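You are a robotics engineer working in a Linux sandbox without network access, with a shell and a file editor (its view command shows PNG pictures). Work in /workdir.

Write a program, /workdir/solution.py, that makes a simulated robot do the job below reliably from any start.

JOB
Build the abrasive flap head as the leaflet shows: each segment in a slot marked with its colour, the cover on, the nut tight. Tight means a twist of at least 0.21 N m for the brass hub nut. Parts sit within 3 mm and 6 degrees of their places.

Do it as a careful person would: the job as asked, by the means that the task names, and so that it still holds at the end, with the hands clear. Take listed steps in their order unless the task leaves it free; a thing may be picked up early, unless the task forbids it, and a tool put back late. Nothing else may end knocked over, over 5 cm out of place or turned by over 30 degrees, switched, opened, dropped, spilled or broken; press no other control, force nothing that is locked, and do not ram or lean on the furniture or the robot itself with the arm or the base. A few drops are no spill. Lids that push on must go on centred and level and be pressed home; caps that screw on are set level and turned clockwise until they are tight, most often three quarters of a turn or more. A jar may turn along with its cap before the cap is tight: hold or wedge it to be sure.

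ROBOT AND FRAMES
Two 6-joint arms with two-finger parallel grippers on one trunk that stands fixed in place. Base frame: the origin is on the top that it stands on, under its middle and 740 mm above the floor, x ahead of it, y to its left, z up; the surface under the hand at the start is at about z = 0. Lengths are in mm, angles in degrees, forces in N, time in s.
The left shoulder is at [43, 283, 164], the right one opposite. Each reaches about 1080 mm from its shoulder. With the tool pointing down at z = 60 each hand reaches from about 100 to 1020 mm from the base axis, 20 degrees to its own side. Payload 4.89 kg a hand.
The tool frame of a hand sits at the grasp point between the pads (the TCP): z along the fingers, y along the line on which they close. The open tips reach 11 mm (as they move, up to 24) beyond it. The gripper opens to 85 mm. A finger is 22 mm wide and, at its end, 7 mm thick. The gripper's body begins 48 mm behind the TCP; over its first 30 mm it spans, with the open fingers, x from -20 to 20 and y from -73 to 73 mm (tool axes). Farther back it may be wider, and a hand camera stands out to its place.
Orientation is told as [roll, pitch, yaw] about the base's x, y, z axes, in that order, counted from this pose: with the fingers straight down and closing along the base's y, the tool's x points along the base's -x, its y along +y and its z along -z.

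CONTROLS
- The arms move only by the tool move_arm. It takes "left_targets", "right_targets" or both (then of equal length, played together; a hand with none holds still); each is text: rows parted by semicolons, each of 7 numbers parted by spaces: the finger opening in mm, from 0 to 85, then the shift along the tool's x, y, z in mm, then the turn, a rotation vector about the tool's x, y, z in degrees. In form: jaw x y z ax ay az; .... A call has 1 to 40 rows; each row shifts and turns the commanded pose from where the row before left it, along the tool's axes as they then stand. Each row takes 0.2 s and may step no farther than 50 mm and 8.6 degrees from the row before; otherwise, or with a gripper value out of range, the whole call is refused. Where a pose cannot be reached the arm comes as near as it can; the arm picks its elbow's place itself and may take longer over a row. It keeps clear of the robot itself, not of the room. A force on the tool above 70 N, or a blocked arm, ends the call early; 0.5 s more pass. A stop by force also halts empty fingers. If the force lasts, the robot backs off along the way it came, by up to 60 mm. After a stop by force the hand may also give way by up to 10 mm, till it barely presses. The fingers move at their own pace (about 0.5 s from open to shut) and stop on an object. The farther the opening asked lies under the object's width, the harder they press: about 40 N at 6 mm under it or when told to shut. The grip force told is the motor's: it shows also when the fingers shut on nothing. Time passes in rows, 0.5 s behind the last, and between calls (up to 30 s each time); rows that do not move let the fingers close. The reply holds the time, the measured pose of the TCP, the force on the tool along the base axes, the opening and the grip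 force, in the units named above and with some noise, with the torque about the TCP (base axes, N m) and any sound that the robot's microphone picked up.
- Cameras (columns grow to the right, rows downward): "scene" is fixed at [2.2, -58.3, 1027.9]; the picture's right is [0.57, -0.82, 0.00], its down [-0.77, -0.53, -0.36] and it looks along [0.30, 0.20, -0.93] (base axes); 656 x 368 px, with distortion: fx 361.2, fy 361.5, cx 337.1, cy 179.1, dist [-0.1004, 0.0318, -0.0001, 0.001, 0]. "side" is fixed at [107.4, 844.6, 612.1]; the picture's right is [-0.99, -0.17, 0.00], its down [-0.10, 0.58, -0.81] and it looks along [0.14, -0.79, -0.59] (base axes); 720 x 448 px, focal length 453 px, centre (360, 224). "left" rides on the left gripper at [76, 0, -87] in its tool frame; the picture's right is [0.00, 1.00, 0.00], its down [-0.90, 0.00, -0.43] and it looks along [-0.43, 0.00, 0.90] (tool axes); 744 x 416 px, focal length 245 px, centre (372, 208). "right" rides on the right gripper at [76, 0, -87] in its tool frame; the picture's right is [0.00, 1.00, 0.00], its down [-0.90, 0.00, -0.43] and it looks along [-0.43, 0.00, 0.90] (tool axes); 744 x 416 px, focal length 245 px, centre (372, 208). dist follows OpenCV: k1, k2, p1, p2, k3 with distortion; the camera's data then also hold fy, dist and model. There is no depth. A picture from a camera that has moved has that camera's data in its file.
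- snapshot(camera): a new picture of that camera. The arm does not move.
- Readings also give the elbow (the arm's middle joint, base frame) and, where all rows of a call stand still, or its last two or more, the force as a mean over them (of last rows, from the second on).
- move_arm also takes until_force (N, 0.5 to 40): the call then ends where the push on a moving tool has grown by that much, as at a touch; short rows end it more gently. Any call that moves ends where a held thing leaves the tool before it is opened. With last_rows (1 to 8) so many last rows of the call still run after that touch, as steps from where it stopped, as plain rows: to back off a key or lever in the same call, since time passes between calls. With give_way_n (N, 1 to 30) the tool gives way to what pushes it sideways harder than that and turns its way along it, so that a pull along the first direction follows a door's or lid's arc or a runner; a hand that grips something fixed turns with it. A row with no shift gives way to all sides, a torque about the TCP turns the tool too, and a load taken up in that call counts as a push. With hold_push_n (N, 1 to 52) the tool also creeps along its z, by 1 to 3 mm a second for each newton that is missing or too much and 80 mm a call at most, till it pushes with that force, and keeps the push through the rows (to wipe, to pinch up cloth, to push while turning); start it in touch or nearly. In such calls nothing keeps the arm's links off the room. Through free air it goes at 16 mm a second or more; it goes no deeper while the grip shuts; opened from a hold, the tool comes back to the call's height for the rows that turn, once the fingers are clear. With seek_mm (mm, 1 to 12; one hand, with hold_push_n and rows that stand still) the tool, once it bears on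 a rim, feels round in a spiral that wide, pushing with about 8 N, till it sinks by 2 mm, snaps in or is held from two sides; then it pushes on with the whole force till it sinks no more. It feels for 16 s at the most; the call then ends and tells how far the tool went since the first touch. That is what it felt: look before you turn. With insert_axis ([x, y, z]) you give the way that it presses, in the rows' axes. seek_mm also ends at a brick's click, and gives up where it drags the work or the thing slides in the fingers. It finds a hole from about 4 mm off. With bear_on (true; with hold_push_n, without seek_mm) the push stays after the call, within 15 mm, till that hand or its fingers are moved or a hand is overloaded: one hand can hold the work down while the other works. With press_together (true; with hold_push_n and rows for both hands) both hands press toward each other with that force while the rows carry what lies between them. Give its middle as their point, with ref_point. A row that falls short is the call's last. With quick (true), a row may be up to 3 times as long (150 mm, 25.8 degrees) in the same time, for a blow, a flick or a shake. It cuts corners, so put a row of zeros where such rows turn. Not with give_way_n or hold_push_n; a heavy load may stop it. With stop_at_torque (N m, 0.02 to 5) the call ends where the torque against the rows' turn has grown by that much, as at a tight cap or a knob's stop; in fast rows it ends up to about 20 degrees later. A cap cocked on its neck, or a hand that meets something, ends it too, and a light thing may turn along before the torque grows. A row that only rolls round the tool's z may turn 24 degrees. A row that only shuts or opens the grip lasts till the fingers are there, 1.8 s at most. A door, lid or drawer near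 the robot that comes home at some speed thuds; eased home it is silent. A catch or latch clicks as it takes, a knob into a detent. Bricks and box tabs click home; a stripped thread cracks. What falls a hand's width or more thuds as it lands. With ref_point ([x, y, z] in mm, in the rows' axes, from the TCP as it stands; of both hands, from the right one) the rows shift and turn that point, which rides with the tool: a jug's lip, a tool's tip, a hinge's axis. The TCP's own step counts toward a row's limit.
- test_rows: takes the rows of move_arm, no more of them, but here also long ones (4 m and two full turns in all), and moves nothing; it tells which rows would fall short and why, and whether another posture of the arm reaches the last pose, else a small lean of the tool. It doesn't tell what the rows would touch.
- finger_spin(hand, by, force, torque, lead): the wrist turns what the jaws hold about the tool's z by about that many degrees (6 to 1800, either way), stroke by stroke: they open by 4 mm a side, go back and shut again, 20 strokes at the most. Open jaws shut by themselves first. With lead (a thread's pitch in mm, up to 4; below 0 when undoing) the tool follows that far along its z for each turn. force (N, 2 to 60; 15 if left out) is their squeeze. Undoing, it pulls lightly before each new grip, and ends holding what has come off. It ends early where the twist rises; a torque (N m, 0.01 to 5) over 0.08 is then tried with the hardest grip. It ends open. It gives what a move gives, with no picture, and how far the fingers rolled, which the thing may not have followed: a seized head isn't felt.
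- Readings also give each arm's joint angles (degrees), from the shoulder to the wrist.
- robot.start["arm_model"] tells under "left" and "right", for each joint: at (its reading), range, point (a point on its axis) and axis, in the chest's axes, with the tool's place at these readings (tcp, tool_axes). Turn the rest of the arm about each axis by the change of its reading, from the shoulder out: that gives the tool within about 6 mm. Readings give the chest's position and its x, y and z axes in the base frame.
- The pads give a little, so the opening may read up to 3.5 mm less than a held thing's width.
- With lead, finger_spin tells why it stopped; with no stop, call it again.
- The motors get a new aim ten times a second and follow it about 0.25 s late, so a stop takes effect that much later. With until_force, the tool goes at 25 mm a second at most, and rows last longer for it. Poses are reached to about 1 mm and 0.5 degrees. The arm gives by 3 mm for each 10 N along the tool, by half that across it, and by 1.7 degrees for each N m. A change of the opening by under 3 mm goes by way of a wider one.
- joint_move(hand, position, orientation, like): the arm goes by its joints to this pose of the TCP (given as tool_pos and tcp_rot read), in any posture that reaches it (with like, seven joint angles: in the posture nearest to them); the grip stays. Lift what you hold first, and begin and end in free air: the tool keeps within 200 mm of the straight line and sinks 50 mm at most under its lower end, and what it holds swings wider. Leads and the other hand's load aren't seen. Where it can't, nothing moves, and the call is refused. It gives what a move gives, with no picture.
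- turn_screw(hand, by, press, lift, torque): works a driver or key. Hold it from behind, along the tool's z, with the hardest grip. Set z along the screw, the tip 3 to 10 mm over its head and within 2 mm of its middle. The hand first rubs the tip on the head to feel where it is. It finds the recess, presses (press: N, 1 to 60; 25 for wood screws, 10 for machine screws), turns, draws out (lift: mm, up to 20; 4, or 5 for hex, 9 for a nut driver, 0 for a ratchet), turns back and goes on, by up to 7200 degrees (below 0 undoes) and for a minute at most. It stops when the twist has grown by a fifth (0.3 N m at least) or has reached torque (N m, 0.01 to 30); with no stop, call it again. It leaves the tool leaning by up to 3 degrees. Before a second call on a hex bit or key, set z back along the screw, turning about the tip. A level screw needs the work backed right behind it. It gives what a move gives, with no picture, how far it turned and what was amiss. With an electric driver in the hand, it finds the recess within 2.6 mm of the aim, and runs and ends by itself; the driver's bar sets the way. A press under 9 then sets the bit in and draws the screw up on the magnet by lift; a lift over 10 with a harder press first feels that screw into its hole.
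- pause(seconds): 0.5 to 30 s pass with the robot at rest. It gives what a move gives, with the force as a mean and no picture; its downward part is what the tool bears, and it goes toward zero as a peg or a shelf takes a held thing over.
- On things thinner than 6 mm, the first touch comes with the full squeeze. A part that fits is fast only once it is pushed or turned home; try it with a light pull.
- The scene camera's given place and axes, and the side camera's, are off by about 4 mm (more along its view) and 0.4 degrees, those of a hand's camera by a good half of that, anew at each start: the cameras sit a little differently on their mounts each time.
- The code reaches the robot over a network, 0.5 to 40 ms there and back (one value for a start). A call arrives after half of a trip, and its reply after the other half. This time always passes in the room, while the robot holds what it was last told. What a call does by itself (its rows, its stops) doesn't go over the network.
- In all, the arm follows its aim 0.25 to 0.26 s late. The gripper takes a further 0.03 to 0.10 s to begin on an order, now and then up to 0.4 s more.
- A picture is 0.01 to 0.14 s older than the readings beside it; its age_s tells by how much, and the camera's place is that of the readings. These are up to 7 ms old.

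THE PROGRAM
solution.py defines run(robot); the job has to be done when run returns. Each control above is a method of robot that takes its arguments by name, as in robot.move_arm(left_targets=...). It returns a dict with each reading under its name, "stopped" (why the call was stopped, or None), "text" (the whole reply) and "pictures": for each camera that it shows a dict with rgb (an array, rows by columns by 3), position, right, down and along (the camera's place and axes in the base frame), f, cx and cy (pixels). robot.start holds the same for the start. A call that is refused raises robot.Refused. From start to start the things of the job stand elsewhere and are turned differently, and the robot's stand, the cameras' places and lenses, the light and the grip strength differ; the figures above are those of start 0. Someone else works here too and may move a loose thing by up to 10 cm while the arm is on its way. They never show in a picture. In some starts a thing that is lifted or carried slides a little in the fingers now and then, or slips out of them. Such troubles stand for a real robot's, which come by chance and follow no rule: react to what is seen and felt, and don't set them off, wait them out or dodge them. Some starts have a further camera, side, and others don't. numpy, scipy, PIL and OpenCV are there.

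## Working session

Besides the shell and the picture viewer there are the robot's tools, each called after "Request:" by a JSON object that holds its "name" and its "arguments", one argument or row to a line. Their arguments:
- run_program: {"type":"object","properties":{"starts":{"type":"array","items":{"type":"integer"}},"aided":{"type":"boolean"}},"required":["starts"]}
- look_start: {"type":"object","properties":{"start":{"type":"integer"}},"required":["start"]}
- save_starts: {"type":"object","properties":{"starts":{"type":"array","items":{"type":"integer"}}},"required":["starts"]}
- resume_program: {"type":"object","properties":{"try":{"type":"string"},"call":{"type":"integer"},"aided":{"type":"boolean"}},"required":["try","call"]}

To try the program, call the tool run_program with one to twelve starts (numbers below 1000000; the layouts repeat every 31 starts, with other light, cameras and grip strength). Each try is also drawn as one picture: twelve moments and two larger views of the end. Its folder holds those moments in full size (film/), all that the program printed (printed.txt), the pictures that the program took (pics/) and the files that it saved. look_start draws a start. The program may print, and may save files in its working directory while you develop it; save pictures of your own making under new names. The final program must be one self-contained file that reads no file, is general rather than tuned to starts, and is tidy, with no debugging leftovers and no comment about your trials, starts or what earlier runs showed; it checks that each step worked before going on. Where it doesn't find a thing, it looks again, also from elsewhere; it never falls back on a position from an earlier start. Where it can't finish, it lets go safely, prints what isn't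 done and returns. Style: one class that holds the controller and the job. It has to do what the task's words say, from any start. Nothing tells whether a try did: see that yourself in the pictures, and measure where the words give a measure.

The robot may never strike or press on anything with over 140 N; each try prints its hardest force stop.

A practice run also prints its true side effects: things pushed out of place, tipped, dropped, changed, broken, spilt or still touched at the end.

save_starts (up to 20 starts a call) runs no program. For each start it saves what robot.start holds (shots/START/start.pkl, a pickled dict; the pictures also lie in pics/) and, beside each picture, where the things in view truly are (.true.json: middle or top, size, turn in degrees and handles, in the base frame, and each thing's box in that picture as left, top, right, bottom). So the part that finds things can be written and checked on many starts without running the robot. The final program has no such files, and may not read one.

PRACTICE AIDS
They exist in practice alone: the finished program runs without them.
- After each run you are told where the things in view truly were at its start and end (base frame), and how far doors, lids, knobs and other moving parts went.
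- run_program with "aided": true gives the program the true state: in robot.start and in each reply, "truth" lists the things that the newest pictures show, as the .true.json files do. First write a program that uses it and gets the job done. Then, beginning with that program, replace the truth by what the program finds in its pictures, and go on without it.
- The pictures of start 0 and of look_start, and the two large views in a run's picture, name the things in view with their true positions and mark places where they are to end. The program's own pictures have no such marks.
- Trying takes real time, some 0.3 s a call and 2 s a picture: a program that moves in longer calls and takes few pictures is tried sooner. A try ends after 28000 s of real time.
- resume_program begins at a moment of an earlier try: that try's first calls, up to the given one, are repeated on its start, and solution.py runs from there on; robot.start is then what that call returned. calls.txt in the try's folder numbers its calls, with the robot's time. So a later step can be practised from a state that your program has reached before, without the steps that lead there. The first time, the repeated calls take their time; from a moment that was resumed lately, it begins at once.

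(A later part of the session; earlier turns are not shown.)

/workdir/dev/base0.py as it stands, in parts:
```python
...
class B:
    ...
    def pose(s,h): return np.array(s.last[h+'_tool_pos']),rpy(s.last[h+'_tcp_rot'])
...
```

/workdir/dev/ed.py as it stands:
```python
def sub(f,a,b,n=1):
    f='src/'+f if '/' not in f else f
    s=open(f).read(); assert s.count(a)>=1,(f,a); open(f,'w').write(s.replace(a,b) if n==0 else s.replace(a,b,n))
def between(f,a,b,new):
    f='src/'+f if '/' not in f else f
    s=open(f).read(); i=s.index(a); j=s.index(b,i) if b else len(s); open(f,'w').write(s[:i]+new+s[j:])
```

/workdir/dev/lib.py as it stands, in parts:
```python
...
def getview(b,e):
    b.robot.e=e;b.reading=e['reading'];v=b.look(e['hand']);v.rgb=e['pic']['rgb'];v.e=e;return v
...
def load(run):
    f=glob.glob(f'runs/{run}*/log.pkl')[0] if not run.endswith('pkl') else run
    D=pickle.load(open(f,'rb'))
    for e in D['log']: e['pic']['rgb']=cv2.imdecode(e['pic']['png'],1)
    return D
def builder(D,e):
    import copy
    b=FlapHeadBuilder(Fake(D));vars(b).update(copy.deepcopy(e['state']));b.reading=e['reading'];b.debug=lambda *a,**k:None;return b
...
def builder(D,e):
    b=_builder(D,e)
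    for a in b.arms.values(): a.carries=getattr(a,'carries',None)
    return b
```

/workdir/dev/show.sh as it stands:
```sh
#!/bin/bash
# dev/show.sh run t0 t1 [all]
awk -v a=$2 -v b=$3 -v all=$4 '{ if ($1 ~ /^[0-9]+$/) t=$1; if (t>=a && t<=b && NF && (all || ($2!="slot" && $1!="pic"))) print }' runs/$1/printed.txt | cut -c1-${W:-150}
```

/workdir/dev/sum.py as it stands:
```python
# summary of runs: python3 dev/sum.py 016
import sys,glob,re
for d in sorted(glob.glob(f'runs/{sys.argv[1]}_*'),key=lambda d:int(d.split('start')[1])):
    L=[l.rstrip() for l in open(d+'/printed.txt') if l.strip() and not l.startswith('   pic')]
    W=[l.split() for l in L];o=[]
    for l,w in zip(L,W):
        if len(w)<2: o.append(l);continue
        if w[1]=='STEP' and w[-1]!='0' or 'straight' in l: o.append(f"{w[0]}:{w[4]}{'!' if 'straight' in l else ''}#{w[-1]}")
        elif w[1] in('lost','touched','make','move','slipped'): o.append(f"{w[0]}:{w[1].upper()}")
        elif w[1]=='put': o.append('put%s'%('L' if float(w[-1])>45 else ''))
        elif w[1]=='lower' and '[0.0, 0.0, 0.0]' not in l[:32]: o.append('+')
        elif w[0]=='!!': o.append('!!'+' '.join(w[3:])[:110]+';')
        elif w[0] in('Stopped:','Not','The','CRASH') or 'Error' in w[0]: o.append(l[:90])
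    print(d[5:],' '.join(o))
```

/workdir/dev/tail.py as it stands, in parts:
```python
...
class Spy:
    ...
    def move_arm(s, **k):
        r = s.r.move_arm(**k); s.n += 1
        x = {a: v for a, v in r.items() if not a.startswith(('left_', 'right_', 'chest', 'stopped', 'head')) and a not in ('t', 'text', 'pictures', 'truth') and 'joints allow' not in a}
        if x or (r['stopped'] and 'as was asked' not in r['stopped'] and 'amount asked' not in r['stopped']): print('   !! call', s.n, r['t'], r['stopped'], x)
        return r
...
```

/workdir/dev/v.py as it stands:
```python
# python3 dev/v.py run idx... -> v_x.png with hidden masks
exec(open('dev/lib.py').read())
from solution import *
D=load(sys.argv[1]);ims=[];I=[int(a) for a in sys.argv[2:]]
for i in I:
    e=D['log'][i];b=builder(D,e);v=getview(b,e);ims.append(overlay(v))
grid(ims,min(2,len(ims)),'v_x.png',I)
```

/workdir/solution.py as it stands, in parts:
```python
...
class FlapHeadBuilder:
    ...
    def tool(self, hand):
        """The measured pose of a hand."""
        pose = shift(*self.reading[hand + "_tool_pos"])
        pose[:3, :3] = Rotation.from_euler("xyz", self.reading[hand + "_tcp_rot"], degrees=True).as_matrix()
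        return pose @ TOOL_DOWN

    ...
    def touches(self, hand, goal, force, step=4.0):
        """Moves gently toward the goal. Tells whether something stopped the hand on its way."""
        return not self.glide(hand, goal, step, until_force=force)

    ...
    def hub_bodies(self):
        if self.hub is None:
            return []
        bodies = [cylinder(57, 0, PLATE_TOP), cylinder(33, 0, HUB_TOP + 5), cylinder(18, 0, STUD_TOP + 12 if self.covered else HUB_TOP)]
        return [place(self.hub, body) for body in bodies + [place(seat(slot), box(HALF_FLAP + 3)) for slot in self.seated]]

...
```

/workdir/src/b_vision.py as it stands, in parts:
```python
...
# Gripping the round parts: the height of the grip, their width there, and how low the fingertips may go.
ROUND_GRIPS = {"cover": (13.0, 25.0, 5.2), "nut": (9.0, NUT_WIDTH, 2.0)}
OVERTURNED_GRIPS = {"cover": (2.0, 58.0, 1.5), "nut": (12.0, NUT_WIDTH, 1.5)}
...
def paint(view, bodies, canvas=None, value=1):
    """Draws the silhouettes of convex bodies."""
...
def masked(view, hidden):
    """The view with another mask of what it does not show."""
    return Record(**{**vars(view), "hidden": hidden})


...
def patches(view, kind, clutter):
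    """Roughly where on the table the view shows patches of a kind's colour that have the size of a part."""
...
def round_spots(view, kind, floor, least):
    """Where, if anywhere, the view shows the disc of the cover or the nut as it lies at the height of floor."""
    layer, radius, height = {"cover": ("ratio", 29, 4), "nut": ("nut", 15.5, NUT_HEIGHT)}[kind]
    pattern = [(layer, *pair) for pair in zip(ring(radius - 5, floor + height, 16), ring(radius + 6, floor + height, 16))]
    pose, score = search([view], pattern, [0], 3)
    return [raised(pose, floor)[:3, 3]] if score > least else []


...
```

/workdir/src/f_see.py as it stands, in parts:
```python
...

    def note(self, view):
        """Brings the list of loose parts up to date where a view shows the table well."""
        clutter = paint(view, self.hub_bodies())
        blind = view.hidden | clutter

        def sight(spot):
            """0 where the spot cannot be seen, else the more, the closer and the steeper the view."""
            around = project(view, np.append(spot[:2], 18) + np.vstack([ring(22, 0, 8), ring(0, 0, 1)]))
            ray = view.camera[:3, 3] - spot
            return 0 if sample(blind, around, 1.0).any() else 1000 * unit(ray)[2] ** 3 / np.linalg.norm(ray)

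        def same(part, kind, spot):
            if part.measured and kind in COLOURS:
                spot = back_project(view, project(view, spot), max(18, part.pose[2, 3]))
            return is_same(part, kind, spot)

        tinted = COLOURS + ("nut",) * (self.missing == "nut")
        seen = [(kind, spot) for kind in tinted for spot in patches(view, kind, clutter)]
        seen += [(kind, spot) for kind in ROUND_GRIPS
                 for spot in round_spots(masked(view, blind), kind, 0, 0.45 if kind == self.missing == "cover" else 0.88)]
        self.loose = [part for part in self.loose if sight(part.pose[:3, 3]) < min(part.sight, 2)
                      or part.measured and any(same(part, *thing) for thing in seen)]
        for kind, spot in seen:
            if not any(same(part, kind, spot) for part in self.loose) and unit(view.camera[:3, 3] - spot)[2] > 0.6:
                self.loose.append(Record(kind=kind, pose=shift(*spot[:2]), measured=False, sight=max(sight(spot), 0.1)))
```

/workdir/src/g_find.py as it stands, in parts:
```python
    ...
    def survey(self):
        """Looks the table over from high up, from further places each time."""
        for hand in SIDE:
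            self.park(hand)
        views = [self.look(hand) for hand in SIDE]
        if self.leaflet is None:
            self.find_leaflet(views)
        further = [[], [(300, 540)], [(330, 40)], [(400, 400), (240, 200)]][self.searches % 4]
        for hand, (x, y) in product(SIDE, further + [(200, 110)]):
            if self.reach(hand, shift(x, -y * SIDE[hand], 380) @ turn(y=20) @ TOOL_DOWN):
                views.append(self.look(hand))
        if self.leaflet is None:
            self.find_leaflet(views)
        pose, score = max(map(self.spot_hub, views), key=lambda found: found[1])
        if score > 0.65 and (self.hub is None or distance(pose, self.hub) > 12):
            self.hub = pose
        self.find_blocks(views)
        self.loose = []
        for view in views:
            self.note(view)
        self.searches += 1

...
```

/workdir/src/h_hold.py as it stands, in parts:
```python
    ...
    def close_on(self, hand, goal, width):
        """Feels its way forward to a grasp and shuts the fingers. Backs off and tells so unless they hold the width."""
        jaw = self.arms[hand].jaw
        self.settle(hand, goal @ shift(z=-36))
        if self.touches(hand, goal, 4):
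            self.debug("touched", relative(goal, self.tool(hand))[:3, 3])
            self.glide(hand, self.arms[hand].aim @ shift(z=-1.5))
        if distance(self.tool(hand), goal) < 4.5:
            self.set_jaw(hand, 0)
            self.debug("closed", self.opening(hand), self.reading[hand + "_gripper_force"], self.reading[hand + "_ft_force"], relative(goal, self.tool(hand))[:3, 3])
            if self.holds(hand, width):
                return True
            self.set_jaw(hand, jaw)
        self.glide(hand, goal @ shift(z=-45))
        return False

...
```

```bash
cd /workdir; python3 dev/sum.py 027 | sed -E 's/!![0-9.]+ None \{.heard.: .thud.\};//g'; for s in 8 13 14 15; do echo == $s; grep DROP runs/027_start$s/printed.txt | cut -c1-120; done
```

```text
027_start8 155:MAKE 159:red#1 put 334:green#1 put 459:blue#1 616:cover#1 664:cover#2 711:cover#3  796:nut#1 827:nut#2 855:nut#3 885:nut#4 911:nut#5 943:nut#6 972:nut#7 1003:nut#8 1027:nut#9 1059:nut#10 1089:nut#11 1121:nut#12 1143:nut#13 1175:nut#14 1204:nut#15 1223:nut#16 1246:nut#17 1290:nut#18 1322:nut#19 Not done: put the nut on, run the nut down, tighten the nut
027_start13 put 193:red#1 put 281:green#1 616:cover#1 616:MAKE put 649:cover#2 700:cover#3 !!721.2 None {'right hand out of reach, approached as far as the arm can': "row 8 (row 8: the arm would meet the; 728:cover#4 738:cover#5 767:cover#6 776:cover#7 782:cover#8 804:cover#9 811:cover#10 819:cover#11 849:cover#12 858:cover#13 865:cover#14 904:cover#15 918:cover#16 926:cover#17 put 998:cover#18 1005:cover#19 Not done: put a blue segment in, put the cover on, put the nut on, run the nut down, tight
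027_start14 + +  532:cover#1  582:cover#2 636:cover#3 putL 696:cover#4 !!714.6 stopped in row 1 (left hand): the force on the tool passed its limit at 70 N (the readings are from afte; !!715.7 None {'stops so far': '1, the hardest at 70 N'}; !!717.3 None {'stops so far': '1, the hardest at 70 N'}; !!718.0 None {'stops so far': '1, the hardest at 70 N'}; !!721.8 None {'stops so far': '1, the hardest at 70 N'}; !!723.0 None {'stops so far': '1, the hardest at 70 N'}; !!724.1 None {'stops so far': '1, the hardest at 70 N'}; !!724.9 None {'stops so far': '1, the hardest at 70 N'}; !!725.6 None {'stops so far': '1, the hardest at 70 N'}; !!727.5 None {'stops so far': '1, the hardest at 70 N'}; !!730.2 stopped in row 11 (left hand): the force on the tool changed by as much as was asked; the commanded pose; !!731.3 None {'stops so far': '1, the hardest at 70 N'}; !!732.4 None {'stops so far': '1, the hardest at 70 N'}; !!734.3 None {'stops so far': '1, the hardest at 70 N'}; !!735.9 None {'stops so far': '1, the hardest at 70 N'}; !!738.3 None {'stops so far': '1, the hardest at 70 N'}; !!740.0 None {'stops so far': '1, the hardest at 70 N'}; !!742.2 None {'stops so far': '1, the hardest at 70 N'}; !!745.3 None {'stops so far': '1, the hardest at 70 N'}; !!746.1 None {'stops so far': '1, the hardest at 70 N'}; !!746.9 None {'stops so far': '1, the hardest at 70 N'}; !!747.6 None {'stops so far': '1, the hardest at 70 N'}; !!750.2 None {'stops so far': '1, the hardest at 70 N'}; !!751.8 None {'stops so far': '1, the hardest at 70 N'}; !!752.9 None {'stops so far': '1, the hardest at 70 N'}; !!754.6 None {'stops so far': '1, the hardest at 70 N'}; !!755.4 None {'stops so far': '1, the hardest at 70 N'}; !!757.5 None {'stops so far': '1, the hardest at 70 N'}; !!760.5 None {'stops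 so far': '1, the hardest at 70 N'}; !!764.1 None {'stops so far': '1, the hardest at 70 N'}; !!766.6 None {'stops so far': '1, the hardest at 70 N'}; !!769.0 None {'stops so far': '1, the hardest at 70 N'}; !!771.4 None {'stops so far': '1, the hardest at 70 N'}; !!775.9 None {'stops so far': '1, the hardest at 70 N'}; !!777.5 None {'stops so far': '1, the hardest at 70 N'}; 778:red!#1 !!780.0 None {'stops so far': '1, the hardest at 70 N'}; !!781.6 None {'stops so far': '1, the hardest at 70 N'}; !!786.1 None {'stops so far': '1, the hardest at 70 N'}; !!787.2 None {'stops so far': '1, the hardest at 70 N'}; !!787.9 None {'stops so far': '1, the hardest at 70 N'}; !!788.7 None {'stops so far': '1, the hardest at 70 N'}; !!791.2 None {'stops so far': '1, the hardest at 70 N'}; !!792.3 None {'stops so far': '1, the hardest at 70 N'}; !!793.1 None {'stops so far': '1, the hardest at 70 N'}; !!794.4 stopped in row 3 (right hand): the force on the tool changed by as much as was asked; the commanded pose; !!795.6 None {'stops so far': '1, the hardest at 70 N'}; !!796.8 None {'stops so far': '1, the hardest at 70 N'}; !!798.4 None {'stops so far': '1, the hardest at 70 N'}; !!800.0 None {'stops so far': '1, the hardest at 70 N'}; 800:blue!#2 !!801.9 None {'stops so far': '1, the hardest at 70 N'}; !!803.6 None {'stops so far': '1, the hardest at 70 N'}; !!806.0 None {'stops so far': '1, the hardest at 70 N'}; !!807.2 None {'stops so far': '1, the hardest at 70 N'}; !!807.9 None {'stops so far': '1, the hardest at 70 N'}; !!808.6 None {'stops so far': '1, the hardest at 70 N'}; !!811.0 None {'stops so far': '1, the hardest at 70 N'}; !!812.1 None {'stops so far': '1, the hardest at 70 N'}; !!813.0 None {'stops so far': '1, the hardest at 70 N'}; !!814.2 None {'stops so far': '1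, the hardest at 70 N'}; !!815.9 None {'stops so far': '1, the hardest at 70 N'}; !!817.4 None {'stops so far': '1, the hardest at 70 N'}; !!818.7 None {'stops so far': '1, the hardest at 70 N'}; !!820.4 None {'stops so far': '1, the hardest at 70 N'}; 820:nut#3 !!824.0 None {'stops so far': '1, the hardest at 70 N'}; !!826.6 None {'stops so far': '1, the hardest at 70 N'}; !!829.9 None {'stops so far': '1, the hardest at 70 N'}; !!832.3 None {'stops so far': '1, the hardest at 70 N'}; !!834.9 None {'stops so far': '1, the hardest at 70 N'}; !!838.1 None {'stops so far': '1, the hardest at 70 N'}; !!843.9 None {'stops so far': '1, the hardest at 70 N'}; !!847.0 None {'stops so far': '1, the hardest at 70 N'}; !!848.7 None {'stops so far': '1, the hardest at 70 N'}; !!854.2 None {'stops so far': '1, the hardest at 70 N'}; !!860.3 None {'stops so far': '1, the hardest at 70 N'}; !!863.6 None {'stops so far': '1, the hardest at 70 N'}; !!864.4 None {'stops so far': '1, the hardest at 70 N'}; !!865.2 None {'stops so far': '1, the hardest at 70 N'}; !!865.9 None {'stops so far': '1, the hardest at 70 N'}; !!868.5 None {'stops so far': '1, the hardest at 70 N'}; !!869.6 None {'stops so far': '1, the hardest at 70 N'}; !!870.7 None {'stops so far': '1, the hardest at 70 N'}; !!872.5 None {'stops so far': '1, the hardest at 70 N'}; putL !!873.3 None {'stops so far': '1, the hardest at 70 N'}; !!881.8 None {'stops so far': '1, the hardest at 70 N'}; !!883.1 None {'stops so far': '1, the hardest at 70 N'}; !!884.7 None {'stops so far': '1, the hardest at 70 N'}; !!888.7 stopped in row 17 (right hand): the force on the tool changed by as much as was asked; the commanded pos; !!889.8 None {'stops so far': '1, the hardest at 70 N'}; !!891.1 None {'stops so far': '1, the hardest at 70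 N'}; 891:nut#4 !!894.0 None {'stops so far': '1, the hardest at 70 N'}; !!895.7 None {'stops so far': '1, the hardest at 70 N'}; !!898.0 None {'stops so far': '1, the hardest at 70 N'}; !!901.1 None {'stops so far': '1, the hardest at 70 N'}; !!901.8 None {'stops so far': '1, the hardest at 70 N'}; !!902.6 None {'stops so far': '1, the hardest at 70 N'}; !!903.4 None {'stops so far': '1, the hardest at 70 N'}; !!905.7 None {'stops so far': '1, the hardest at 70 N'}; !!907.3 None {'stops so far': '1, the hardest at 70 N'}; !!908.4 None {'stops so far': '1, the hardest at 70 N'}; !!910.2 None {'stops so far': '1, the hardest at 70 N'}; !!910.9 None {'stops so far': '1, the hardest at 70 N'}; !!913.0 None {'heard': 'thud', 'stops so far': '1, the hardest at 70 N'}; !!915.9 None {'stops so far': '1, the hardest at 70 N'}; !!920.1 None {'stops so far': '1, the hardest at 70 N'}; !!922.6 None {'stops so far': '1, the hardest at 70 N'}; !!924.5 None {'stops so far': '1, the hardest at 70 N'}; !!926.9 None {'stops so far': '1, the hardest at 70 N'}; !!929.3 None {'stops so far': '1, the hardest at 70 N'}; !!931.1 None {'stops so far': '1, the hardest at 70 N'}; !!936.9 None {'stops so far': '1, the hardest at 70 N'}; !!938.5 None {'stops so far': '1, the hardest at 70 N'}; 938:nut#5 !!942.2 None {'stops so far': '1, the hardest at 70 N'}; !!944.3 None {'stops so far': '1, the hardest at 70 N'}; !!946.7 None {'stops so far': '1, the hardest at 70 N'}; !!948.3 None {'stops so far': '1, the hardest at 70 N'}; !!950.8 None {'stops so far': '1, the hardest at 70 N'}; !!952.7 None {'stops so far': '1, the hardest at 70 N'}; !!955.1 None {'stops so far': '1, the hardest at 70 N'}; !!956.8 None {'stops so far': '1, the hardest at 70 N'}; !!964.1 None {'stops so far': '1, the hardest at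 70 N'}; !!965.7 None {'stops so far': '1, the hardest at 70 N'}; !!970.5 None {'stops so far': '1, the hardest at 70 N'}; !!973.7 None {'stops so far': '1, the hardest at 70 N'}; !!974.4 None {'stops so far': '1, the hardest at 70 N'}; !!975.2 None {'stops so far': '1, the hardest at 70 N'}; !!975.9 None {'stops so far': '1, the hardest at 70 N'}; !!978.3 None {'stops so far': '1, the hardest at 70 N'}; !!979.4 None {'stops so far': '1, the hardest at 70 N'}; !!980.5 None {'stops so far': '1, the hardest at 70 N'}; !!982.3 None {'stops so far': '1, the hardest at 70 N'}; !!983.0 None {'stops so far': '1, the hardest at 70 N'}; !!987.2 None {'heard': 'thud', 'stops so far': '1, the hardest at 70 N'}; !!990.1 None {'stops so far': '1, the hardest at 70 N'}; !!993.5 None {'stops so far': '1, the hardest at 70 N'}; !!996.0 None {'stops so far': '1, the hardest at 70 N'}; !!998.5 None {'stops so far': '1, the hardest at 70 N'}; !!1000.8 None {'stops so far': '1, the hardest at 70 N'}; !!1005.5 None {'stops so far': '1, the hardest at 70 N'}; !!1007.1 None {'stops so far': '1, the hardest at 70 N'}; 1007:nut#6 !!1009.7 None {'stops so far': '1, the hardest at 70 N'}; !!1011.3 None {'stops so far': '1, the hardest at 70 N'}; !!1015.4 None {'stops so far': '1, the hardest at 70 N'}; !!1018.5 None {'stops so far': '1, the hardest at 70 N'}; !!1019.2 None {'stops so far': '1, the hardest at 70 N'}; !!1020.0 None {'stops so far': '1, the hardest at 70 N'}; !!1022.4 None {'stops so far': '1, the hardest at 70 N'}; !!1023.5 None {'stops so far': '1, the hardest at 70 N'}; !!1024.6 None {'stops so far': '1, the hardest at 70 N'}; !!1026.3 None {'stops so far': '1, the hardest at 70 N'}; !!1027.1 None {'stops so far': '1, the hardest at 70 N'}; !!1029.4 None {'stops so far': '1, the hardest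 at 70 N'}; !!1030.7 None {'stops so far': '1, the hardest at 70 N'}; !!1031.4 None {'stops so far': '1, the hardest at 70 N'}; !!1032.6 None {'stops so far': '1, the hardest at 70 N'}; !!1033.3 None {'stops so far': '1, the hardest at 70 N'}; !!1034.0 None {'stops so far': '1, the hardest at 70 N'}; !!1036.0 None {'stops so far': '1, the hardest at 70 N'}; !!1037.0 stopped in row 3 (right hand): the force on the tool changed by as much as was asked; the commanded pos; !!1038.2 None {'stops so far': '1, the hardest at 70 N'}; !!1039.0 None {'stops so far': '1, the hardest at 70 N'}; !!1041.0 None {'stops so far': '1, the hardest at 70 N'}; !!1042.6 None {'stops so far': '1, the hardest at 70 N'}; !!1049.1 None {'stops so far': '1, the hardest at 70 N'}; !!1049.8 None {'stops so far': '1, the hardest at 70 N'}; !!1050.6 None {'stops so far': '1, the hardest at 70 N'}; !!1052.9 None {'stops so far': '1, the hardest at 70 N'}; !!1054.5 None {'stops so far': '1, the hardest at 70 N'}; !!1063.1 None {'stops so far': '1, the hardest at 70 N'}; !!1064.6 None {'stops so far': '1, the hardest at 70 N'}; !!1067.7 None {'stops so far': '1, the hardest at 70 N'}; !!1068.5 None {'stops so far': '1, the hardest at 70 N'}; !!1069.2 None {'stops so far': '1, the hardest at 70 N'}; !!1070.8 None {'stops so far': '1, the hardest at 70 N'}; !!1079.4 None {'stops so far': '1, the hardest at 70 N'}; !!1080.5 None {'stops so far': '1, the hardest at 70 N'}; !!1083.8 None {'stops so far': '1, the hardest at 70 N'}; !!1084.6 None {'stops so far': '1, the hardest at 70 N'}; !!1085.7 None {'stops so far': '1, the hardest at 70 N'}; !!1094.2 None {'stops so far': '1, the hardest at 70 N'}; !!1095.3 None {'stops so far': '1, the hardest at 70 N'}; !!1098.5 None {'stops so far': '1, the hardest at 70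 N'}; !!1099.2 None {'stops so far': '1, the hardest at 70 N'}; !!1100.3 None {'stops so far': '1, the hardest at 70 N'}; !!1108.9 None {'stops so far': '1, the hardest at 70 N'}; !!1110.4 None {'stops so far': '1, the hardest at 70 N'}; !!1113.6 None {'stops so far': '1, the hardest at 70 N'}; !!1114.3 None {'stops so far': '1, the hardest at 70 N'}; !!1115.0 None {'stops so far': '1, the hardest at 70 N'}; !!1116.2 None {'stops so far': '1, the hardest at 70 N'}; !!1124.7 None {'stops so far': '1, the hardest at 70 N'}; !!1126.2 None {'stops so far': '1, the hardest at 70 N'}; !!1129.4 None {'stops so far': '1, the hardest at 70 N'}; !!1130.1 None {'stops so far': '1, the hardest at 70 N'}; !!1130.8 None {'stops so far': '1, the hardest at 70 N'}; !!1132.0 None {'stops so far': '1, the hardest at 70 N'}; !!1140.5 None {'stops so far': '1, the hardest at 70 N'}; !!1142.0 None {'stops so far': '1, the hardest at 70 N'}; !!1145.2 None {'stops so far': '1, the hardest at 70 N'}; !!1145.9 None {'stops so far': '1, the hardest at 70 N'}; !!1146.6 None {'stops so far': '1, the hardest at 70 N'}; !!1147.8 None {'stops so far': '1, the hardest at 70 N'}; !!1156.3 None {'stops so far': '1, the hardest at 70 N'}; !!1157.4 None {'stops so far': '1, the hardest at 70 N'}; !!1160.5 None {'stops so far': '1, the hardest at 70 N'}; !!1161.3 None {'stops so far': '1, the hardest at 70 N'}; !!1162.0 None {'stops so far': '1, the hardest at 70 N'}; !!1163.6 None {'stops so far': '1, the hardest at 70 N'}; !!1167.6 stopped in row 17 (right hand): the torque grew by the amount asked; the commanded pose is now the meas; !!1168.8 None {'stops so far': '1, the hardest at 70 N'}; !!1170.3 None {'stops so far': '1, the hardest at 70 N'}; !!1171.2 None {'stops so far': '1, the hardest at 70 N'};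 !!1179.7 None {'stops so far': '1, the hardest at 70 N'}; !!1181.3 None {'stops so far': '1, the hardest at 70 N'}; !!1182.9 None {'stops so far': '1, the hardest at 70 N'}; !!1190.5 None {'stops so far': '1, the hardest at 70 N'}; !!1191.3 None {'stops so far': '1, the hardest at 70 N'}; !!1192.0 None {'stops so far': '1, the hardest at 70 N'}; !!1194.3 None {'stops so far': '1, the hardest at 70 N'}; !!1195.5 None {'stops so far': '1, the hardest at 70 N'}; !!1200.2 None {'stops so far': '1, the hardest at 70 N'}; !!1201.4 None {'stops so far': '1, the hardest at 70 N'}; !!1202.1 None {'stops so far': '1, the hardest at 70 N'}; !!1204.0 stopped in row 7 (left hand): the force on the tool changed by as much as was asked; the commanded pose; !!1205.1 None {'stops so far': '1, the hardest at 70 N'}; !!1206.5 None {'stops so far': '1, the hardest at 70 N'}; !!1207.6 None {'stops so far': '1, the hardest at 70 N'}; !!1208.5 None {'stops so far': '1, the hardest at 70 N'}; !!1209.7 None {'stops so far': '1, the hardest at 70 N'}; !!1214.4 stopped in row 11 (right hand): the torque grew by the amount asked; the commanded pose is now the meas; !!1215.6 None {'stops so far': '1, the hardest at 70 N'}; !!1216.3 None {'stops so far': '1, the hardest at 70 N'}; !!1217.4 None {'stops so far': '1, the hardest at 70 N'}; !!1218.8 None {'stops so far': '1, the hardest at 70 N'}; !!1219.9 None {'stops so far': '1, the hardest at 70 N'}; !!1220.8 None {'stops so far': '1, the hardest at 70 N'}; !!1222.0 None {'stops so far': '1, the hardest at 70 N'}; !!1222.7 None {'stops so far': '1, the hardest at 70 N'}; !!1224.0 None {'stops so far': '1, the hardest at 70 N'}; !!1227.3 stopped in row 12 (right hand): the torque grew by the amount asked; the commanded pose is now the meas; !!1228.5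 None {'stops so far': '1, the hardest at 70 N'}; !!1229.2 None {'stops so far': '1, the hardest at 70 N'}; !!1230.3 None {'stops so far': '1, the hardest at 70 N'}; !!1231.7 None {'stops so far': '1, the hardest at 70 N'}; !!1232.8 None {'stops so far': '1, the hardest at 70 N'}; !!1233.7 None {'stops so far': '1, the hardest at 70 N'}; !!1234.9 None {'stops so far': '1, the hardest at 70 N'}; !!1235.6 None {'stops so far': '1, the hardest at 70 N'}; !!1236.3 None {'stops so far': '1, the hardest at 70 N'}; !!1237.5 None {'stops so far': '1, the hardest at 70 N'}; !!1240.9 stopped in row 12 (right hand): the torque grew by the amount asked; the commanded pose is now the meas; !!1242.1 None {'stops so far': '1, the hardest at 70 N'}; !!1242.8 None {'stops so far': '1, the hardest at 70 N'}; !!1243.5 None {'stops so far': '1, the hardest at 70 N'}; !!1244.7 None {'stops so far': '1, the hardest at 70 N'}; !!1245.4 None {'stops so far': '1, the hardest at 70 N'}; !!1250.2 None {'stops so far': '1, the hardest at 70 N'}; !!1251.2 None {'stops so far': '1, the hardest at 70 N'}; !!1252.6 None {'stops so far': '1, the hardest at 70 N'}; !!1254.2 None {'stops so far': '1, the hardest at 70 N'}; !!1258.0 None {'stops so far': '1, the hardest at 70 N'}; The flap head is built.
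027_start15 !!241.2 stopped in row 7 (right hand): the held thing left the tool; the commanded pose is now the measured one ; 260:green#1 put 302:green#2 putL 364:green#3 put 432:green#4 put 465:green#5 putL !!527.9 stopped in row 16 (left hand): the held thing left the tool; the commanded pose is now the measured one ; 549:green#6 put 728:green#1 put 872:blue#1 1014:cover#1 1088:green!#1 1110:blue!#2 1132:nut#3 1137:nut#4 1145:nut#5 1190:nut#6 1198:nut#7 1212:nut#8 1244:nut#9 1254:nut#10 1272:nut#11 1292:nut#12 1299:nut#13 1309:nut#14 1344:nut#15 1353:nut#16 1369:nut#17 1396:nut#18 1402:nut#19 Not done: put the nut on, run the nut down, tighten the nut
== 8
593 DROP cover [257.7, 59.7, 146.3] {(313.0, 24.0, 57.0, 2)}
633 DROP cover [286.0, 66.1, 146.0] {(294.0, 61.0, 57.0, 2)}
684 DROP cover [275.9, 29.7, 132.7] {(283.0, 62.0, 57.0, 2)}
769 DROP nut [210.7, -42.1, 137.1] {(165.0, -67.0, 9.0, 0)}
== 13
594 DROP cover [398.3, -101.4, 148.3] {(386.0, -160.0, 58.0, 2)}
668 DROP cover [348.4, -81.5, 135.7] {(355.0, -54.0, 29.0, 66)}
1027 DROP cover [336.0, -135.6, 140.4] {(345.0, -97.0, 57.0, 2)}
== 14
511 DROP cover [331.0, -238.5, 131.1] {(340.0, -287.0, 8.0, 0)}
553 DROP cover [340.7, -137.5, 136.8] {(342.0, -249.0, 8.0, 0)}
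603 DROP cover [287.8, -76.9, 146.6] {(280.0, -199.0, 11.0, 166)}
755 DROP nut [342.4, -53.7, 140.2] {(463.0, 269.0, 16.0, 90)}
911 DROP nut [309.8, -104.9, 136.5] {(347.0, -155.0, 9.0, 0)}
983 DROP nut [302.4, -94.6, 138.6] {(302.0, -153.0, 9.0, 0)}
== 15
992 DROP cover [410.7, -143.5, 145.7] {(410.0, -156.0, 57.0, 2)}
1066 DROP nut [409.4, -143.9, 142.9] {(429.0, -142.0, 9.0, 180)}
```

```bash
cd /workdir && sed -i "s/'stopped', 'head'/'stopped', 'stops', 'head'/" dev/tail.py && python3 - <<'E'
s=open('dev/sum.py').read()
s=s.replace("elif w[0]=='!!':","elif w[0]=='!!' and 'thud' not in l and ('stops so far' not in l or 'limit' in l):").replace("' '.join(o))","' '.join(o)[:900])")
open('dev/sum.py','w').write(s)
E
sed -i 's/| cut -c1/| grep -v "None {.stops so" | cut -c1/' dev/show.sh
dev/show.sh 027_start14 636 745; echo; dev/show.sh 027_start8 765 830 all | awk '$2!="slot"'
```

```text
636 hub 0.75 [-0.06, -0.06] 0.04
636 hub 0.70 [0.13, 0.13] -0.05
636 cover True False
636 measure cover 0.71 False [314.58, -27.39, 56.16] -2 171
636 STEP put the cover on 3
642 measure cover 1.02 True [281.61, -198.82, 17.83] -120 165
642 pick left cover 58.00 76.00 38.22 [280.73, -206.65, 32.36] slant 39.12 [0.71, 0.0, -0.71]
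675 pre 0.72 [-2.31, 0.16, -0.0]
680 closed 57.80 39.60 [0.6, -0.1, 0.4] [-0.54, -1.45, -0.29]
683 put down 174.81 [370.0, 215.0, 27.92] 75.00
694 down -1.47
696 STEP put the cover on 4
702 measure cover 1.14 True [382.82, 237.99, -0.0] 0 0
702 pick left cover 25.00 43.00 8.34 [382.82, 237.99, 28.95] slant 0.00 [-0.87, -0.5, -0.0]
710 pre 0.98 [0.1, 0.19, -0.0]
   !! call 453 714.6 stopped in row 1 (left hand): the force on the tool passed its limit at 70 N (the readings are from after the stop); the commande
715 closed 25.80 39.20 [0.5, -0.4, -0.1] [0.03, -1.81, 0.95]
722 hub 0.76 [-0.01, -0.12] 0.02
722 grip 0.39 0.47
   !! call 464 730.2 stopped in row 11 (left hand): the force on the tool changed by as much as was asked; the commanded pose now lies on the row's li
730 lower [0.0, 0.0, 0.0] -0.00 [0.2, 0.5, 0.9] [0.57, 0.13]
736 hub 0.68 [0.15, 0.1] -0.08
736 hub 0.62 [0.29, -0.25] 0.25
736 cover False True
736 STEP put the nut on 0
740 measure nut 1.11 True [322.27, 110.49, -0.0] 0 0
740 pick left nut 32.00 50.00 9.32 [322.27, 110.49, 25.26] slant 0.00 [0.5, 0.87, -0.0]

766 closed 31.40 43.90 [0.7, -1.0, 0.6] [-0.32, -0.03, -0.24]
   !! call 506 776.8 None {'heard': 'thud'}
769 DROP nut [210.7, -42.1, 137.1] {(165.0, -67.0, 9.0, 0)}
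Looking again: a part has slipped out of the fingers
   pic 116 call 511 left build survey
   pic 117 call 512 right build survey
   pic 118 call 514 left build survey
   pic 119 call 517 right build survey
   pic 120 call 519 right inspect_hub views_of
   pic 121 call 521 right inspect_hub views_of
796 hub 0.80 [0.25, -0.1] 0.01
796 hub 0.73 [-0.09, 0.31] -0.05
796 nut 0.17 [-0.35, -0.4, 61.88] 0.21
796 cover False True
796 STEP put the nut on 1
   pic 122 call 523 left locate survey
   pic 123 call 524 right locate survey
   pic 124 call 526 left locate survey
   pic 125 call 528 left locate survey
   pic 126 call 531 right locate survey
   pic 127 call 533 right locate survey
   pic 128 call 537 left examine views_of
   pic 129 call 541 left examine views_of
827 STEP put the nut on 2
   pic 130 call 544 left locate survey
   pic 131 call 545 right locate survey
   pic 132 call 547 left locate survey
   pic 133 call 549 left locate survey
   pic 134 call 552 right locate survey
   pic 135 call 554 right locate survey
   pic 136 call 558 left examine views_of
   pic 137 call 562 left examine views_of
```

```bash
cd /workdir && python3 - <<'E'
exec(open('dev/ed.py').read())
sub('h_hold.py',"        if self.touches(hand, goal, 4):\n","        if self.touches(hand, goal, 4) or self.tool(hand)[2, 3] < goal[2, 3] - 0.7:\n")
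sub('b_vision.py','"cover": (13.0, 25.0, 5.2)','"cover": (13.0, 25.0, 6.0)')
E
./build.sh dev/tail.py; cat > dev/t_note.py <<'E'
exec(open('dev/lib.py').read())
from solution import *
D=load(sys.argv[1]);L=D['log'];k=sys.argv[2]
for i in map(int,sys.argv[3:]):
    b=builder(D,L[i]);v=getview(b,L[i]);cl=paint(v,b.hub_bodies())
    print(i,L[i]['tag'],b.missing,[p.pose[:2,3].round() for p in b.loose if p.kind==k],'patches',np.round(patches(v,k,cl)).tolist() if k!='cover' else '',[(l,np.round(round_spots(masked(v,v.hidden|cl),k,0,l)).tolist()) for l in(.45,.88)])
E
python3 dev/t_note.py 027_start8 nut 122 123 124 125 126 127 128 129; python3 dev/v.py 027_start8 126 127 128 129
```

```text
122 ('locate', 'survey') nut [] patches [[170.0, -64.0, 18.0]] [(0.45, [[172.0, -66.0, 0.0]]), (0.88, [])]
123 ('locate', 'survey') nut [] patches [[172.0, 269.0, 18.0], [164.0, -68.0, 18.0]] [(0.45, [[169.0, -66.0, 0.0]]), (0.88, [[169.0, -66.0, 0.0]])]
124 ('locate', 'survey') nut [] patches [[165.0, -60.0, 18.0]] [(0.45, [[163.0, -66.0, 0.0]]), (0.88, [[163.0, -66.0, 0.0]])]
125 ('locate', 'survey') nut [] patches [] [(0.45, [[163.0, -66.0, 0.0]]), (0.88, [[163.0, -66.0, 0.0]])]
126 ('locate', 'survey') nut [] patches [[170.0, -60.0, 18.0]] [(0.45, [[166.0, -63.0, 0.0]]), (0.88, [])]
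127 ('locate', 'survey') nut [] patches [[159.0, 316.0, 18.0]] [(0.45, [[166.0, -66.0, 0.0]]), (0.88, [])]
128 ('examine', 'views_of') nut [array([159., 316.])] patches [] [(0.45, [[163.0, 189.0, 0.0]]), (0.88, [])]
129 ('examine', 'views_of') nut [array([159., 316.])] patches [] [(0.45, [[166.0, 180.0, 0.0]]), (0.88, [])]
```

View /workdir/v_x.png

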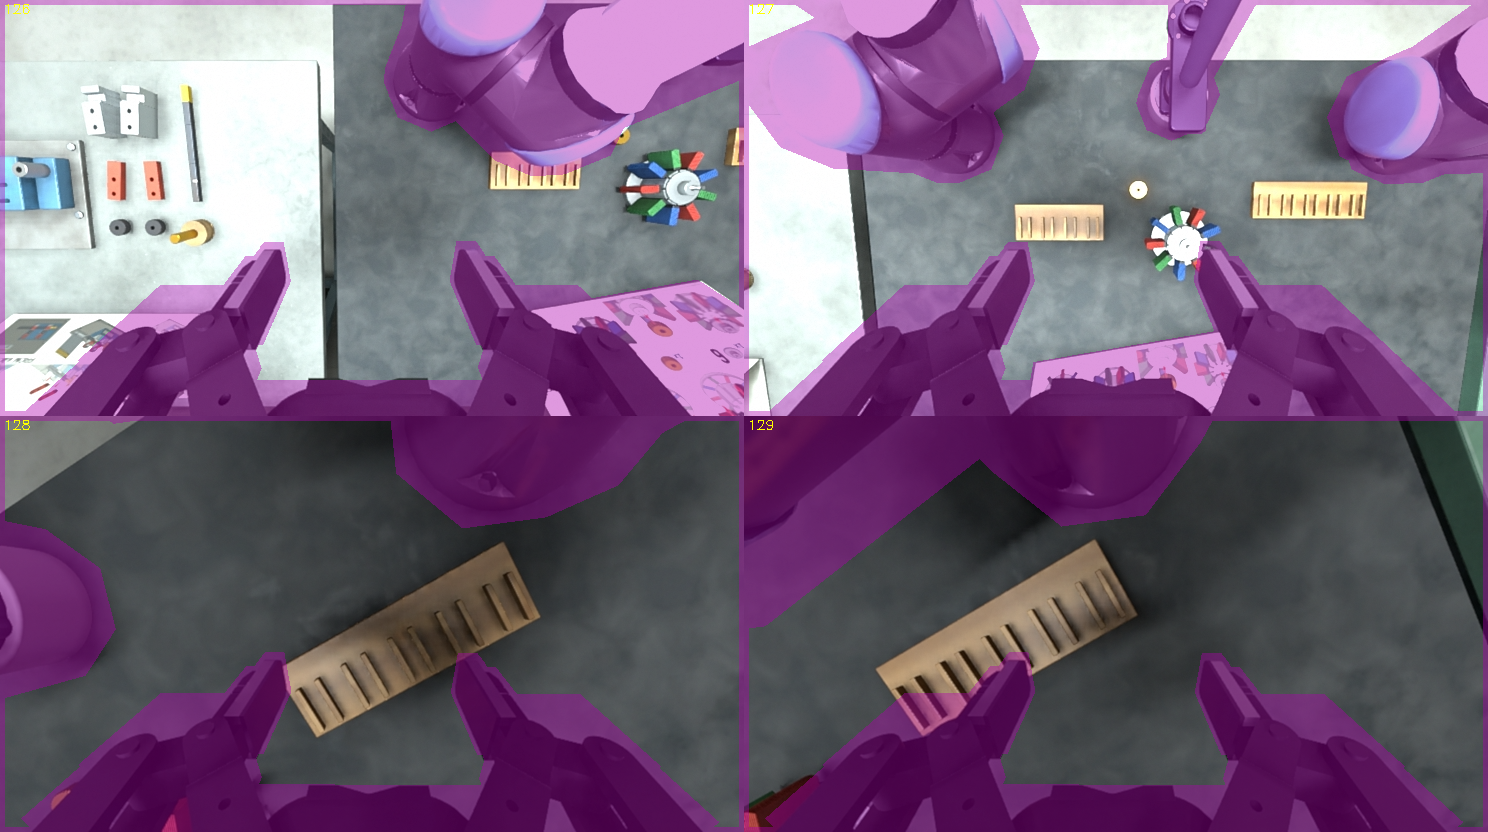

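```bash
cd /workdir && python3 - <<'E'
exec(open('dev/ed.py').read())
between('f_see.py','    def note(self, view):','        clutter =','''    def note(self, view, kept=None):
        """Brings the list of loose parts up to date where a view shows the table well.

        Parts of the kind that is to be kept stay on the list even if this view does not show them.
        """
''')
sub('f_see.py','0.45 if kind == self.missing == "cover" else 0.88','0.5 if kind == self.missing else 0.88')
between('f_see.py','        self.loose = [part for part in self.loose if sight','        for kind, spot in seen','''        self.loose = [part for part in self.loose if sight(part.pose[:3, 3]) < min(part.sight, 2)
                      or (part.measured if any(same(part, *thing) for thing in seen) else part.kind == kept)]
''')
sub('g_find.py','''            self.note(view)
        self.searches''','''            self.note(view, self.missing)
        self.searches''')
sub('g_find.py','''        for view in views:
            self.note(view)
''','''        for view, kept in zip(views, (None, guess.kind)):
            self.note(view, kept)
''')
E
./build.sh dev/tail.py; W=130 dev/show.sh 027_start13 700 1060 | grep -v " hub "; echo; W=130 dev/show.sh 027_start15 1132 1260 | grep -v " hub "
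```

```text
700 cover True False
700 measure cover 0.71 False [358.67, -141.64, 51.9] -118 13
700 STEP put the cover on 3
   !! call 460 721.2 None {'right hand out of reach, approached as far as the arm can': "row 8 (row 8: the arm would meet the robo
728 measure cover 0.68 False [200.18, -386.87, 28.9] -37 89
728 STEP put the cover on 4
738 measure cover 0.60 False [177.06, -403.78, 35.43] -94 64
738 STEP put the cover on 5
767 measure cover 0.78 False [356.07, -60.63, 26.43] 85 67
767 STEP put the cover on 6
776 measure cover 0.58 False [172.49, -384.98, 30.87] -93 66
776 STEP put the cover on 7
782 measure cover 0.56 False [338.66, -69.78, 40.99] 85 69
782 STEP put the cover on 8
804 STEP put the cover on 9
811 measure cover 0.59 False [168.74, -265.94, 43.34] 94 67
811 STEP put the cover on 10
819 STEP put the cover on 11
849 measure cover 0.66 False [200.09, -373.65, 32.41] 70 88
849 STEP put the cover on 12
858 measure cover 0.70 False [179.93, -400.78, 40.36] 97 116
858 STEP put the cover on 13
865 measure cover 0.70 False [174.74, -408.88, 26.09] -94 65
865 STEP put the cover on 14
888 measure cover 0.84 True [200.11, -381.29, 28.91] 2 89
888 pick left cover 58.00 76.00 23.61 [201.15, -381.26, 39.8] slant 15.60 [-0.26, 0.0, -0.97]
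904 pre 0.25 [0.0, -0.85, 4.48]
904 STEP put the cover on 15
918 STEP put the cover on 16
926 measure cover 0.66 False [169.82, -301.69, 40.0] -91 89
926 STEP put the cover on 17
956 measure cover 0.84 True [355.95, -60.95, 26.42] 89 66
956 pick right cover 25.00 43.00 17.42 [352.77, -38.39, 48.59] slant 21.41 [-0.71, -0.0, 0.71]
977 pre 0.64 [0.0, 0.12, 0.3]
983 closed 25.40 22.90 [-0.4, 0.2, 1.0] [0.33, 0.28, -0.74]
985 put down 22.23 [385.0, 35.0, 0.0] 0.00
995 down 1.14
998 STEP put the cover on 18
1005 STEP put the cover on 19
1010 measure cover 1.14 True [386.3, 35.71, -0.0] 0 0
1010 pick right cover 25.00 43.00 10.16 [386.3, 35.71, 28.95] slant 0.00 [-0.97, -0.26, 0.0]
1019 pre 0.98 [-0.1, -0.13, -0.0]
1024 closed 26.30 22.80 [-1.2, 0.3, 1.2] [-0.65, -0.26, 1.25]
1027 DROP cover [336.0, -135.6, 140.4] {(345.0, -97.0, 57.0, 2)}
Looking again: a part has slipped out of the fingers
Not done: put a blue segment in, put the cover on, put the nut on, run the nut down, tighten the nut

1132 nut 0.36 [-0.2, -0.15, 59.09] 0.27
1132 cover False True
1132 measure nut 0.63 False [432.89, -137.08, 22.66] -179 158
1132 STEP put the nut on 3
1137 measure nut 0.80 True [427.73, -138.34, 18.85] 123 177
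1137 STEP put the nut on 4
1145 measure nut 0.79 True [427.43, -137.52, 18.86] 27 177
1145 STEP put the nut on 5
1190 measure nut 0.88 True [430.74, -142.46, 23.04] 116 154
1190 STEP put the nut on 6
1198 measure nut 0.98 True [431.9, -133.57, 23.41] -149 151
1198 STEP put the nut on 7
1212 measure nut 0.91 True [424.45, -140.3, 22.49] 25 159
1212 STEP put the nut on 8
1244 measure nut 0.68 False [427.99, -137.93, 18.76] -178 177
1244 STEP put the nut on 9
1254 measure nut 0.96 True [429.57, -136.7, 1.26] 0 8
1254 STEP put the nut on 10
```

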